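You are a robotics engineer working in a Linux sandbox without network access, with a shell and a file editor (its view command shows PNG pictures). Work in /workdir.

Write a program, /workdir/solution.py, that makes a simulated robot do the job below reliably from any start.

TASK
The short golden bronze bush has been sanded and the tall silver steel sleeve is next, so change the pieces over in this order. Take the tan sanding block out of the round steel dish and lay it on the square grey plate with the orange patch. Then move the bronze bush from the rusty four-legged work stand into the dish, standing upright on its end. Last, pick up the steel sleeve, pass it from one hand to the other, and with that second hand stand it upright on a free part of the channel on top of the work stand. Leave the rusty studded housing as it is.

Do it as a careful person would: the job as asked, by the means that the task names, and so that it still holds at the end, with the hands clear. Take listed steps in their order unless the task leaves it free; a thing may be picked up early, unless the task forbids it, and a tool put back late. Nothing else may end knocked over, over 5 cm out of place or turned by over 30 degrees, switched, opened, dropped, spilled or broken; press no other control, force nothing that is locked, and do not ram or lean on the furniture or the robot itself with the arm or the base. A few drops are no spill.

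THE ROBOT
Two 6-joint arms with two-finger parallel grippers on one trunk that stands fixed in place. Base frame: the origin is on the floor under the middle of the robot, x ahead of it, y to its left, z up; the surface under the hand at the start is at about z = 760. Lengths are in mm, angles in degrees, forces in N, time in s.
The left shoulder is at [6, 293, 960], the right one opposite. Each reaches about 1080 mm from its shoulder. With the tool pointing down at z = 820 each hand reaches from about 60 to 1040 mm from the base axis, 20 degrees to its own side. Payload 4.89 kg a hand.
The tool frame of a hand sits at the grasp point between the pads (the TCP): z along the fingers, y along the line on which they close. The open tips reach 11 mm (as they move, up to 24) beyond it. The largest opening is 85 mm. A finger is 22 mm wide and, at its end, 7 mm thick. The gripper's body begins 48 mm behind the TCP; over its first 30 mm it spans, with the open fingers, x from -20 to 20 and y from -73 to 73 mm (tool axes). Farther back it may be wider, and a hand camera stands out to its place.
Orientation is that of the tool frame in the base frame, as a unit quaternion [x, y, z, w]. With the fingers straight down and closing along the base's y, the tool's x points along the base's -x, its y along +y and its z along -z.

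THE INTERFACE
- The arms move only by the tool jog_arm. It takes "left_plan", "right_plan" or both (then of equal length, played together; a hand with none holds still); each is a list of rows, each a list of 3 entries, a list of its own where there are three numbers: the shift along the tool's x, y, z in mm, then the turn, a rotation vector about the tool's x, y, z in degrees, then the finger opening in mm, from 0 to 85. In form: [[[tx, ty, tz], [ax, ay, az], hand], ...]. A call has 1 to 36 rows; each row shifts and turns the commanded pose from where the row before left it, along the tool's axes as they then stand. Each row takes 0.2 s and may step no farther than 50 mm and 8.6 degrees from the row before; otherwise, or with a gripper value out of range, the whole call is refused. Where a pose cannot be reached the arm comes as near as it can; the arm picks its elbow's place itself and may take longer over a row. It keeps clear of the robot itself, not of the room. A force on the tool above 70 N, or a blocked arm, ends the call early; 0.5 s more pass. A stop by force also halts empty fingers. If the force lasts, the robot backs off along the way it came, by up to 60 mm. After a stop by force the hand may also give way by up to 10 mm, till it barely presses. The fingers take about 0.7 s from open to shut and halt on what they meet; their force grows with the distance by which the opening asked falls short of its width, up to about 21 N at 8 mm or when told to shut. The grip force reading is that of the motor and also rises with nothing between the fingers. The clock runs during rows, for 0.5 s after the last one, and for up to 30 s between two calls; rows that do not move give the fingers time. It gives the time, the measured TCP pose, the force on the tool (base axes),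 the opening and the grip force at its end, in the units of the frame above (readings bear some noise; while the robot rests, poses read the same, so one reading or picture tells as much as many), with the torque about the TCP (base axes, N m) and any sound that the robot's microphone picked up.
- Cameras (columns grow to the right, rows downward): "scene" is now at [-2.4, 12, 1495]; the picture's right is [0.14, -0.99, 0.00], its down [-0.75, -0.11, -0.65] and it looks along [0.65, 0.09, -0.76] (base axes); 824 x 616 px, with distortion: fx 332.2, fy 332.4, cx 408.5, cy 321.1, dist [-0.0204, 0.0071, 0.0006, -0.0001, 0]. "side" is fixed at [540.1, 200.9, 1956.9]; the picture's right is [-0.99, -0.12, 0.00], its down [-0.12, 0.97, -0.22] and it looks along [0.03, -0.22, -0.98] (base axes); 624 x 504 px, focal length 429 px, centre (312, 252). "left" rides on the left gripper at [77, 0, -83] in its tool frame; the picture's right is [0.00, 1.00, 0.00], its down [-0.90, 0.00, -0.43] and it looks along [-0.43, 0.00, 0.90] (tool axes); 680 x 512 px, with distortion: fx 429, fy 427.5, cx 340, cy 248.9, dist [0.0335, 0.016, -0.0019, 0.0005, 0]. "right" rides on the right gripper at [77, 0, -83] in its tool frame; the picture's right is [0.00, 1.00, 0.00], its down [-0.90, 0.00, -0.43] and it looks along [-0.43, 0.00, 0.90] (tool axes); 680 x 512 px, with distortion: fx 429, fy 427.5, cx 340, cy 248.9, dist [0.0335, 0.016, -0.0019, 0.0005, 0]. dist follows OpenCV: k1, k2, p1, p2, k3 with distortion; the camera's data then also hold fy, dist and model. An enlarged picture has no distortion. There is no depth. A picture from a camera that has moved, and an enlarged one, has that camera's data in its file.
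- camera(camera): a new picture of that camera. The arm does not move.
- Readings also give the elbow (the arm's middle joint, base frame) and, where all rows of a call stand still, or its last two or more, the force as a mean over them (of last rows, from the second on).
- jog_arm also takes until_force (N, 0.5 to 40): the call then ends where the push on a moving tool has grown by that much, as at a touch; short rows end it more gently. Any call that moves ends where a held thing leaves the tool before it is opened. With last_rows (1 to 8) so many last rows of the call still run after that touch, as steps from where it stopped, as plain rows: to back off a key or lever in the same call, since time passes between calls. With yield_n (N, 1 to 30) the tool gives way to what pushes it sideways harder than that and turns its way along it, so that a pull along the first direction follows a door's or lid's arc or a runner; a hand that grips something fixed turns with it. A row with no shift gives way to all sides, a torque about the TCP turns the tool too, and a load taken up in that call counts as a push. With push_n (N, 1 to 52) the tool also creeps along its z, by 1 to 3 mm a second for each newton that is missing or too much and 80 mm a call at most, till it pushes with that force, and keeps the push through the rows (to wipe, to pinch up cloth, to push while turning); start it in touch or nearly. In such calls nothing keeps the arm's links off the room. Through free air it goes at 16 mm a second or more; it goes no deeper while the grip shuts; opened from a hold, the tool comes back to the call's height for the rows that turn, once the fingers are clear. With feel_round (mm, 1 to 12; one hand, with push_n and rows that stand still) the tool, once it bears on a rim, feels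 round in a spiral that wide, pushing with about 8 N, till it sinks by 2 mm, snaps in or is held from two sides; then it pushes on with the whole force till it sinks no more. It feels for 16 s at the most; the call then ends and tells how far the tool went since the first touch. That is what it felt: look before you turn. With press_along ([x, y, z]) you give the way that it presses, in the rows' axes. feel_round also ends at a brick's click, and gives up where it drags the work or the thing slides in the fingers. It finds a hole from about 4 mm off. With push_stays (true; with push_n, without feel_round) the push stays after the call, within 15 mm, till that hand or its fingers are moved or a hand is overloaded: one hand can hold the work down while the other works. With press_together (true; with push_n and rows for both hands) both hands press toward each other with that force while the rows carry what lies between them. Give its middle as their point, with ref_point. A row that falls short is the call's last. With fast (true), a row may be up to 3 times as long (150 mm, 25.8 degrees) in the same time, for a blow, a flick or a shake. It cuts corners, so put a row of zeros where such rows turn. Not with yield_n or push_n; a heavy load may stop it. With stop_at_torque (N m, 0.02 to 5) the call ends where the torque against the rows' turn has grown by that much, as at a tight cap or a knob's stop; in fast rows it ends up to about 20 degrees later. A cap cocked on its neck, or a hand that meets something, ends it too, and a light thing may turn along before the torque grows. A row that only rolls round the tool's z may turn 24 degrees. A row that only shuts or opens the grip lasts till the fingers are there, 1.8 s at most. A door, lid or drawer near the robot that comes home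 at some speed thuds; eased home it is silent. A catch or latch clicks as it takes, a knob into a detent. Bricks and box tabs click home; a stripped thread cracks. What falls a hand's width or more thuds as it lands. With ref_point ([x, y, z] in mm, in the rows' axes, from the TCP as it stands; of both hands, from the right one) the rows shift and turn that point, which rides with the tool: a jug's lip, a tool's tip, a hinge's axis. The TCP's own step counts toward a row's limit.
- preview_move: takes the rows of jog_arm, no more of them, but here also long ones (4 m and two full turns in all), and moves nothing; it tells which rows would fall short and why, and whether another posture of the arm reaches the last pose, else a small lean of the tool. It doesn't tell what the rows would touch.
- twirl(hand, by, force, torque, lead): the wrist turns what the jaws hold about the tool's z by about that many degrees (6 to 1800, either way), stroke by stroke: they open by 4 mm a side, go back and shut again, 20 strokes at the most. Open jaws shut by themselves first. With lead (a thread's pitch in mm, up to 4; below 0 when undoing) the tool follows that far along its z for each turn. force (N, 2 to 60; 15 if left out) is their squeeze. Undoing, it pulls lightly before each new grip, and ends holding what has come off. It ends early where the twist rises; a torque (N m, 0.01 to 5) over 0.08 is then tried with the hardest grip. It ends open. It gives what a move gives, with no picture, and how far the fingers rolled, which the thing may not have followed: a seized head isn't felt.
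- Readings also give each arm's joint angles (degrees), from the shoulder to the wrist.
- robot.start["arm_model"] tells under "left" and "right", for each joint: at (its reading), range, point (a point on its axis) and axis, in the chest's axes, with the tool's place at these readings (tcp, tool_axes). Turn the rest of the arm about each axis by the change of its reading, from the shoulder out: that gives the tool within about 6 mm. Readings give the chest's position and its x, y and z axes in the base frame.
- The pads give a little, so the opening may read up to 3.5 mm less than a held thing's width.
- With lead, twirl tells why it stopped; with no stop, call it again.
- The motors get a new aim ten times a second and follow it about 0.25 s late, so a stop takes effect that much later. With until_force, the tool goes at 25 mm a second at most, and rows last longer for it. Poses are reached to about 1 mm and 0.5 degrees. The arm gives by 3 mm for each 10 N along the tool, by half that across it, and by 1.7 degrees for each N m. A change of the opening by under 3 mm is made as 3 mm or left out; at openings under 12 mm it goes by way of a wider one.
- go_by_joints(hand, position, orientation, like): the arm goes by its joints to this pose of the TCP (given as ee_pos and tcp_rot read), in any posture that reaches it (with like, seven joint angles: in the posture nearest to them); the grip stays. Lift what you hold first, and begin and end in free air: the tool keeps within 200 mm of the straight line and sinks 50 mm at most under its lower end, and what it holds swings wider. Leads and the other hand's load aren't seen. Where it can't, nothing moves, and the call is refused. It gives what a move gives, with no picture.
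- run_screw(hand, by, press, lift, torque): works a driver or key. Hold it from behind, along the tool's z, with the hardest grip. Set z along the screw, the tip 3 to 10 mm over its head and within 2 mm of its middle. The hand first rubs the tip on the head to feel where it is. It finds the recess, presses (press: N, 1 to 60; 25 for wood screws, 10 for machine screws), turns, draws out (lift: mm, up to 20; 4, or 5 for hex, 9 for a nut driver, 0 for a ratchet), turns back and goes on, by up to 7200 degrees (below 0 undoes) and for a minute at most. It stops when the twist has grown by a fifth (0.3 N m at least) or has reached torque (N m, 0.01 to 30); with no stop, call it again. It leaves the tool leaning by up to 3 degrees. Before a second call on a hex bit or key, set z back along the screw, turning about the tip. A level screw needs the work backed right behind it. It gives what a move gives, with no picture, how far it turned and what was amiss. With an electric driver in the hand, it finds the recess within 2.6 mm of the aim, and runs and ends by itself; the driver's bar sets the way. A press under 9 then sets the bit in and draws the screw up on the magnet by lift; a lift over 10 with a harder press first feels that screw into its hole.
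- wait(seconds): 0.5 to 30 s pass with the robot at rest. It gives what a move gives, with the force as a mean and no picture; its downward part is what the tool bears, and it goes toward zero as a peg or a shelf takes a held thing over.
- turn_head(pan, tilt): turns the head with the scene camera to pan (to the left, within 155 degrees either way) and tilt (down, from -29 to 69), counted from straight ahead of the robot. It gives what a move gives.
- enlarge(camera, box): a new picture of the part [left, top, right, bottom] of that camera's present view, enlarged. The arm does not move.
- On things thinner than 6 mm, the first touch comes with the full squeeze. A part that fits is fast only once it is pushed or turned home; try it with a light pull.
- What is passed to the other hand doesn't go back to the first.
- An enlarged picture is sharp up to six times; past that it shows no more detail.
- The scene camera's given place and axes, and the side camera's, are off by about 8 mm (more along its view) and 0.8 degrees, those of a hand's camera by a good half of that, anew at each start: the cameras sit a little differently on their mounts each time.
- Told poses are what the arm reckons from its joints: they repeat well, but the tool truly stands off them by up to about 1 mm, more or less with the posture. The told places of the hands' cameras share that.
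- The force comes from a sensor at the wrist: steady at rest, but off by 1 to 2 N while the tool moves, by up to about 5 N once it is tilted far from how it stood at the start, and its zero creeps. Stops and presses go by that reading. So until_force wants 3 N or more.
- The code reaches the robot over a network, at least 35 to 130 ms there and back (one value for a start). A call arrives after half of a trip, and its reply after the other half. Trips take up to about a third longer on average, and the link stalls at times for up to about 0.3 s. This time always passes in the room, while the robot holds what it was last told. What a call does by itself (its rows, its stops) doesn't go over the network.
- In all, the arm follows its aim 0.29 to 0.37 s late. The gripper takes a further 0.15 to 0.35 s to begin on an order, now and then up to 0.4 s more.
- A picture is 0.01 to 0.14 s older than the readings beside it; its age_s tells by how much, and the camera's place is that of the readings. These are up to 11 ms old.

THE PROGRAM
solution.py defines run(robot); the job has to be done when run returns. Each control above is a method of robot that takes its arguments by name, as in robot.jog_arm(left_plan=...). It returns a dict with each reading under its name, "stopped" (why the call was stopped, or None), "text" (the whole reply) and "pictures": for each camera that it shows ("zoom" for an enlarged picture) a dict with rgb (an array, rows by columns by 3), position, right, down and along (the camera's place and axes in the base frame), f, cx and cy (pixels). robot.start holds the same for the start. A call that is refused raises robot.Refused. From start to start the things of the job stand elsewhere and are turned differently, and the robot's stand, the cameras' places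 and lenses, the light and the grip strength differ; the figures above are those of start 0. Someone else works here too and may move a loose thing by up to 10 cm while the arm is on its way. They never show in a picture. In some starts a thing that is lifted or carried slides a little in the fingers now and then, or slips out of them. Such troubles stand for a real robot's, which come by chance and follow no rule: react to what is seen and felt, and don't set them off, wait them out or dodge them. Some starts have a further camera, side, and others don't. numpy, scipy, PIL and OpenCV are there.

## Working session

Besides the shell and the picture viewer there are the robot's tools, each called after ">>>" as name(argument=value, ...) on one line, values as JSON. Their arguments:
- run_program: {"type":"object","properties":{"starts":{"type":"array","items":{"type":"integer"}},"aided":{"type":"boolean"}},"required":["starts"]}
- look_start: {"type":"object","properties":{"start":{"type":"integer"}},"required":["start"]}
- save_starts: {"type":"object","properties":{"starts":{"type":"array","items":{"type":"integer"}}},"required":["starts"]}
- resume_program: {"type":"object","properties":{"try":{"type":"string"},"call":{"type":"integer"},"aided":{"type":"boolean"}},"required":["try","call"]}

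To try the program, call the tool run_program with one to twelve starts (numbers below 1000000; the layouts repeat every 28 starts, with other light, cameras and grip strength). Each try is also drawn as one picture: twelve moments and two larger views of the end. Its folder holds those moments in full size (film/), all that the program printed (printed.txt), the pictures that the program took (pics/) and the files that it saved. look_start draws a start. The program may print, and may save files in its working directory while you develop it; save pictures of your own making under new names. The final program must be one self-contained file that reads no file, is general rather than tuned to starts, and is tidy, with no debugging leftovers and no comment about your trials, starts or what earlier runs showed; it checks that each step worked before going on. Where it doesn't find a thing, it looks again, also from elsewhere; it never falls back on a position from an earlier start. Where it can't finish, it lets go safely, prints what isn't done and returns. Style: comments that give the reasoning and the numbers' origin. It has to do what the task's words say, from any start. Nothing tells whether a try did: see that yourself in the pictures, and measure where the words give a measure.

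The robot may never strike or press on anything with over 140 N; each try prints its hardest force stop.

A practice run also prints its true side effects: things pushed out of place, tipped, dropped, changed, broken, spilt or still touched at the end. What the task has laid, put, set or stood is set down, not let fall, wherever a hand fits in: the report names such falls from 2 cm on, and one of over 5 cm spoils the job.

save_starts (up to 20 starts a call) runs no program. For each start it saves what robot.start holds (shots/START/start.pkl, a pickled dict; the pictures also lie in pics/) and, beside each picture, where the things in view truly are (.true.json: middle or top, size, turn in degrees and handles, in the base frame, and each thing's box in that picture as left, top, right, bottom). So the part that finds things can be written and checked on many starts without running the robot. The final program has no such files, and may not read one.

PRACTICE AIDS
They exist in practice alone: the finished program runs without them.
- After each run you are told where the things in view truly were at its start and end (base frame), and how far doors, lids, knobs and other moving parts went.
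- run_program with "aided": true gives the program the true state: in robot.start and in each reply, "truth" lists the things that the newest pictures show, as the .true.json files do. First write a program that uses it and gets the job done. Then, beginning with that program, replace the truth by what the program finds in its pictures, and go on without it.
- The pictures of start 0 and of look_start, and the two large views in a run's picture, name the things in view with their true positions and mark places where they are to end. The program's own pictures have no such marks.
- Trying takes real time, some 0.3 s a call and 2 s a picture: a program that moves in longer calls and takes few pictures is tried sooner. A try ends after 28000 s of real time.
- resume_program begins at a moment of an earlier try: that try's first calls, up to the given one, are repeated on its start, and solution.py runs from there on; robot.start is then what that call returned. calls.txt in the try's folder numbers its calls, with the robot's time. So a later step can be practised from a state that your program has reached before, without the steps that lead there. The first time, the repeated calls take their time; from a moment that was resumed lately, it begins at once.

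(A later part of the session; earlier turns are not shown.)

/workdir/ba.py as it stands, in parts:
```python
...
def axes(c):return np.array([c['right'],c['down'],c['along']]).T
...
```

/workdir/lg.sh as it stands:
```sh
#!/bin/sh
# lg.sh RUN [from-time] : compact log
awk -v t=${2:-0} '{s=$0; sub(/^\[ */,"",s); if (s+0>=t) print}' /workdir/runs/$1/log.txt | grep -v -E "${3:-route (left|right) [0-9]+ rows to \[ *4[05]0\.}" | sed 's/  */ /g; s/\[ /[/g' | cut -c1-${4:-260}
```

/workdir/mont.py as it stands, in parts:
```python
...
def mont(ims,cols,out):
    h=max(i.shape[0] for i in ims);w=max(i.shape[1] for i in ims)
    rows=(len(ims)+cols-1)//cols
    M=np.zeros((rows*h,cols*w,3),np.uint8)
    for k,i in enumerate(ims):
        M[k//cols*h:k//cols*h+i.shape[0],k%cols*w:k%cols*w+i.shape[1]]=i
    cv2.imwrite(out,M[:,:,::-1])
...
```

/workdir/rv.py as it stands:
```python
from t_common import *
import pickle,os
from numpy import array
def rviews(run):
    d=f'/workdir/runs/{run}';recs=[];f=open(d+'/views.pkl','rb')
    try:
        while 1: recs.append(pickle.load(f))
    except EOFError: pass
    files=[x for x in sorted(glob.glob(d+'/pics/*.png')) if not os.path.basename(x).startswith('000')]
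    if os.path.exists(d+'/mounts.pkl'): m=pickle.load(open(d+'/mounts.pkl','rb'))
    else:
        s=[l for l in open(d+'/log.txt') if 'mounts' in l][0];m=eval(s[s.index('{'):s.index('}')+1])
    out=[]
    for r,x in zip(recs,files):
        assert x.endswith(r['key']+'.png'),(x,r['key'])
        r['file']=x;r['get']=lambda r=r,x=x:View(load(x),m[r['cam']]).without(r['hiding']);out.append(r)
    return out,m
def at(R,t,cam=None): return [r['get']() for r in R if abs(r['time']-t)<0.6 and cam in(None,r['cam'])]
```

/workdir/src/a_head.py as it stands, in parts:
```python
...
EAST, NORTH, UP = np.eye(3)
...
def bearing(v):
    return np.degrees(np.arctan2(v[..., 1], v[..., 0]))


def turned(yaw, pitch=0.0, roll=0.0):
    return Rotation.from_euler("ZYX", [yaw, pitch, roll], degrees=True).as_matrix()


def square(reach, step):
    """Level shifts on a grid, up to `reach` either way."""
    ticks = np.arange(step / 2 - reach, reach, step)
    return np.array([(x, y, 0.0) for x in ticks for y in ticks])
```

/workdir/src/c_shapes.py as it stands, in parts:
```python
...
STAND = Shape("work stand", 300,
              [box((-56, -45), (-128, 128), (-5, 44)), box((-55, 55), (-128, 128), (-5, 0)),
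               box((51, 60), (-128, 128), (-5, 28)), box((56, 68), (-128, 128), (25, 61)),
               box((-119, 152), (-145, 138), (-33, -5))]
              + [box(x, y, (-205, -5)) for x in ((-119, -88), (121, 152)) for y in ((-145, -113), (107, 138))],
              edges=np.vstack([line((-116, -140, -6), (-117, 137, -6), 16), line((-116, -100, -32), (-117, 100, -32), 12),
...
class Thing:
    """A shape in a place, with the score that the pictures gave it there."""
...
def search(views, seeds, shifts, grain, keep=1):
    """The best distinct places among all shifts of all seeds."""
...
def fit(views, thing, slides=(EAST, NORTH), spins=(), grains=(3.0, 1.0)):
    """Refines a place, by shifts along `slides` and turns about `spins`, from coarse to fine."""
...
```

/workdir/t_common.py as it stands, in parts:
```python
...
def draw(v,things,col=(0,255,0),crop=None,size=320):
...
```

```bash
cd /workdir && f() { t=$(grep "INJECT ('$3" runs/$1/log.txt | sed 's/^\[ *\([0-9.]*\).*/\1/'); ./lg.sh $1 $t "route|tracked 2v OK (dish|plate|block)|jog|right 0|tracked 1v OK" 175 | head -$2; echo; }; f 015_start11 16 sleeve; f 015_start9 14 sleeve;  f 015_start9 14 bush | grep -v sleeve;  f 015_start3 14 bush | grep -v sleeve; f 015_start4 14 bush | grep -v sleeve; f 015_start11 12 bush | grep -v sleeve
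cat > t1.py <<'E'
from rv import *
R,m=rviews('015_start4')
V=[r['get']() for r in R[-2:]]
st=Thing(STAND,[951,90,965],turned(15))
h=search(V[1:],[Thing(STAND,st.centre,turned(y)) for y in range(0,30,2)],square(70,4),4)[0];h=fit(V,h,spins=[UP]);print(h.centre,bearing(h.axes[:,0]),h.score)
E
python t1.py
```

```text
[347.9] INJECT ('sleeve', 'left', 0.8326284260864375) sleeve[846.6 178.7 1131.9] lean2 yaw68 s0.00
[351.2] SETBACK let go for practice
[354.8] tracked 2v OK bush[529. 96.9 799. ] lean0 yaw-0 s0.62 d[-1.3 -1.7 0. ] vis2.0 far0.62@2 
[356.7] check_load sleeve[884.9 205.1 1095.1] lean1 yaw75 s0.00 in tool [9.9 0.4 10.3] s0.11 
[359.2] SETBACK what was held has slipped out of the fingers
[372.7] tracked 2v OK bush[529.1 97. 799. ] lean0 yaw-0 s0.57 d[-1.2 -1.6 0. ] vis2.0 far0.57@2 
[372.7] tracked 2v NO sleeve[879.3 210.5 1051.5] lean3 yaw76 s0.23 d[-1. 1.1 0. ] vis0.7 far0.55@41 
[372.7] tracked 1v NO sleeve[888.8 198.3 1051.5] lean3 yaw75 s0.25 d[8.5 -11.1 0. ] vis1.0 far0.32@41 
[372.7] guesses 2v None sleeve[923.4 207.5 1050. ] lean0 yaw0 s0.51 | sleeve[881.4 199.3 1050. ] lean0 yaw0 s0.27 | sleeve[731. 251.3 845. ] lean0 yaw0 s0.27 
[382.6] guesses 3v [923.4 207.5 1050. ] sleeve[921.1 205.2 1028.4] lean58 yaw7 s0.58 | sleeve[921.5 205.3 1028.6] lean58 yaw7 s0.57 | sleeve[894.4 202.7 1019. ] lean65 yaw6 s0
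[382.6] grips left 0 

[319.1] INJECT ('sleeve', 'left', 0.831578390925249) sleeve[899.6 133.8 1127.3] lean0 yaw103 s0.00
[323.3] SETBACK let go for practice
[326.9] tracked 2v OK bush[580.9 53.9 799. ] lean0 yaw-110 s0.66 d[-0.6 -0.5 0. ] vis2.0 far0.67@1 
[329.7] SETBACK the left hand fell short of its aim
[333.3] tracked 2v OK bush[581. 53.8 799. ] lean0 yaw-110 s0.69 d[-0.5 -0.5 0. ] vis2.0 far0.69@1 
[334.9] check_load sleeve[933.6 157.8 1090.2] lean0 yaw110 s0.00 in tool [11.3 -0. 14.9] s0.08 
[340.1] SETBACK the steel sleeve didn't come to rest at the right height
[343.7] tracked 2v OK bush[581. 53.8 799. ] lean0 yaw-110 s0.69 d[-0.5 -0.5 0. ] vis2.0 far0.69@1 
[346.4] check_load sleeve[939.4 158.1 1076. ] lean3 yaw140 s0.00 in tool [21.6 -0. 27.1] s0.60 
[349.5] check_load sleeve[933.1 157.8 1060.1] lean0 yaw140 s0.00 in tool [21.6 -0. 27.1] s0.48 
[362.8] tracked 2v OK bush[581.1 53.9 799. ] lean0 yaw-110 s0.62 d[-0.4 -0.4 0. ] vis2.0 far0.62@1 
[362.8] tracked 2v NO sleeve[927.9 157. 1050. ] lean0 yaw140 s0.16 d[-3.8 -0.8 0. ] vis0.5 far0.29@82 

[178.5] INJECT ('bush', None, 0.8442956282830173) bush[651.5 70.6 858.8] lean0 yaw24 s0.00
[182.4] SETBACK let go for practice
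[195.8] tracked 2v NO bush[662.2 70.1 829. ] lean0 yaw24 s0.10 d[11. -0.5 0. ] vis2.0 far0.15@42 
[195.8] tracked 1v NO bush[659.7 76.9 829. ] lean0 yaw24 s0.08 d[8.5 6.4 0. ] vis1.0 far0.14@40 
[195.8] guesses 2v None bush[710.3 37.2 784.5] lean90 yaw5 s0.47 | bush[860.7 173.1 989.5] lean90 yaw103 s0.46 | bush[998.4 210. 990. ] lean0 yaw0 s0.41 (7.9s)
[213.7] guesses 3v [710.3 37.2 784.5] bush[709.6 36.8 784.5] lean90 yaw4 s0.60 | bush[709.7 36.8 784.5] lean90 yaw-176 s0.60 | bush[709.6 36.7 784.5] lean90 yaw4 s0.60 (1.6s)
[213.7] grips left 105 29 [3.9 -5. ] o85 | 29 [3.9 -10. ] o85 | 30 [3.9 0. ] o85 
[213.7] grips right 13 60 [183.9 -45. ] o85 | 65 [183.9 -45. ] o75 | 80 [183.9 -45. ] o65 
[213.7] GRASP left bronze bush 42 [702.6 36.3 792.9 183.9 -40. ] 75.0 49.0
[248.9] check_load bush[579.1 50.5 850. ] lean0 yaw-110 s0.00 in tool [-1.3 -0. 11. ] s0.71 
[252.8] check_load bush[581.4 53.8 809.3] lean0 yaw-110 s0.00 in tool [-1.3 -0. 11. ] s0.56 
[267.0] tracked 2v OK bush[581.1 53.9 799. ] lean0 yaw-110 s0.64 d[-0.4 -0.4 0. ] vis2.0 far0.64@1 

[192.8] INJECT ('bush', None, 0.4157789780885641) bush[834.1 60.6 1016.8] lean0 yaw26 s0.00
[196.3] SETBACK let go for practice
[210.1] tracked 2v NO bush[825.2 63.6 781.5] lean0 yaw26 s0.04 d[-8.9 2.9 0. ] vis2.0 far0.12@69 
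[210.1] tracked 1v NO bush[825.5 64. 781.5] lean0 yaw26 s0.05 d[-8.6 3.4 0. ] vis1.0 far0.11@134 
[210.1] guesses 2v None bush[689.3 150.1 785. ] lean0 yaw0 s0.51 | bush[934.7 127.4 990. ] lean0 yaw0 s0.29 | bush[989.3 349.4 785. ] lean0 yaw0 s0.26 
[220.2] guesses 3v [689.3 150.1 785. ] bush[689.4 149.1 785. ] lean0 yaw0 s0.61 
[220.2] grips left 2638 12 [-50. 35.] o85 | 12 [-40. 35.] o85 | 12 [-60. 35.] o85 (2.2s)
[220.2] grips right 161 23 [120. 40.] o85 | 25 [120. 45.] o85 | 27 [120. 40.] o75 (1.8s)
[220.2] GRASP left bronze bush 12 [686.4 152.6 802.6 -50. 35. ] 85.0 49.0
[246.6] check_load bush[627.9 -2.2 848. ] lean0 yaw-60 s0.00 in tool [5. 0. 19.3] s0.66 
[250.1] check_load bush[628.2 0.7 807.2] lean0 yaw-60 s0.00 in tool [6.2 -0. 20.2] s0.67 
[262.1] tracked 2v OK bush[627.4 -0.1 799. ] lean0 yaw-60 s0.71 d[-0.8 -0.5 0. ] vis2.0 far0.71@1 

[180.5] INJECT ('bush', None, 0.6148630101250772) bush[744.8 99.8 926.7] lean1 yaw32 s0.00
[184.3] SETBACK let go for practice
[197.8] tracked 2v NO bush[749.6 93.5 781.4] lean1 yaw32 s0.07 d[4.7 -6.4 0. ] vis2.0 far0.06@45 
[197.8] tracked 1v NO bush[751.4 95. 781.4] lean1 yaw32 s0.06 d[6.5 -5. 0. ] vis1.0 far0.04@91 
[197.8] guesses 2v None bush[758.3 -196.4 784.5] lean90 yaw147 s0.44 | bush[998.3 208.9 990. ] lean0 yaw0 s0.40 | bush[951.6 196.8 784.5] lean90 yaw103 s0.36 (7.8s)
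[220.1] guesses 3v [744.9 100. 781.4] bush[837.8 94.3 997.8] lean65 yaw13 s0.58 | bush[830.9 102.8 997.8] lean65 yaw124 s0.41 | bush[818.4 142. 994.2] lean78 yaw41 s0.36 (4.4s
[237.5] guesses 3v [837.8 94.3 997.8] bush[863.8 143.8 994.2] lean78 yaw13 s0.16 | bush[858.3 171.7 994.2] lean78 yaw113 s0.16 | bush[928.2 144.8 999.8] lean50 yaw15 s0.15 (6.
[262.9] guesses 3v [818.4 142. 994.2] bush[889. 179.8 999.5] lean35 yaw15 s0.22 | bush[858.5 175.8 994.2] lean78 yaw105 s0.17 | bush[861.7 172.8 989.5] lean90 yaw105 s0.17 (4.
[293.9] guesses 10v None bush[758.5 -196.4 784.5] lean90 yaw147 s0.57 | bush[998. 208.8 990. ] lean0 yaw0 s0.32 | bush[748.8 -211.2 784.5] lean90 yaw150 s0.26 (45.1s)
[293.9] grips left 27 45 [326.9 40. ] o85 | 46 [326.9 45. ] o85 | 47 [326.9 35. ] o85 
[293.9] grips right 103 28 [146.9 -40. ] o85 | 28 [146.9 -45. ] o85 | 29 [146.9 -50. ] o85 
[293.9] GRASP right bronze bush 29 [751.4 -191.8 791.6 146.9 -50. ] 85.0 49.0
[346.8] check_load bush[579.1 50.2 848. ] lean1 yaw140 s0.00 in tool [0.7 -0. 11.3] s0.71 

[206.5] INJECT ('bush', None, 0.29595726890746576) bush[790.5 177.5 1061.9] lean0 yaw-5 s0.00
[210.2] SETBACK let go for practice
[223.5] tracked 2v NO bush[805.5 185.6 987.1] lean0 yaw-5 s0.07 d[14.9 8.2 0. ] vis2.0 far0.14@65 
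[223.5] tracked 1v NO bush[806.7 182.9 987.1] lean0 yaw-5 s0.10 d[16.1 5.4 0. ] vis1.0 far0.19@65 
[223.5] guesses 2v None bush[663.7 85.6 785. ] lean0 yaw0 s0.64 | bush[969.5 175.4 990. ] lean0 yaw0 s0.31 | bush[1001.5 54.8 990. ] lean0 yaw0 s0.29 
[233.0] guesses 3v [663.7 85.6 785. ] bush[665. 85.3 785. ] lean0 yaw0 s0.69 
[233.0] grips left 2036 16 [0. 20.] o85 | 16 [-10. 20.] o85 | 16 [-10. 15.] o85 (2.3s)
[233.0] grips right 57 33 [-10. 45.] o85 | 38 [0. 45.] o85 | 38 [-10. 45.] o75 (2.3s)
[233.0] GRASP left bronze bush 16 [663. 86. 803.7 -20. 15. ] 85.0 49.0
[259.7] check_load bush[529. 98.5 849.1] lean0 yaw0 s0.00 in tool [2.7 -0. 18.1] s0.57 
[263.6] check_load bush[529.4 98.2 808.7] lean0 yaw-0 s0.00 in tool [2.7 -0. 18.1] s0.50 

[1000.4   92.9  965. ] 7.047883568462088 0.5798576127506453
```

```bash
cd /workdir && cat > t1.py <<'E'
from rv import *
ims=[]
R,m=rviews('015_start3')
for t0,t1,c in ((165,192,(983,107,990)),(221,243,(689.4,149.1,785))):
    rs=[r for r in R if t0<r['time']<t1 and r['key']=='left'];print([r['time'] for r in rs])
    for r in (rs[0],rs[2],rs[-1]): ims.append(draw(r['get'](),[],crop=(np.array(c),42),size=480))
R,m=rviews('015_start9')
rs=[r for r in R if 196<r['time']<213.8 and r['key']!='zoom']
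for r in rs[:3]: ims.append(draw(r['get'](),[],crop=(np.array((709.6,36.8,784.5)),42),size=480))
mont(ims,3,'o.png')
E
python t1.py
```

```text
[178.7, 180.8, 182.8, 184.9, 186.9]
[231.6, 233.6, 235.7, 237.7, 239.8]
```

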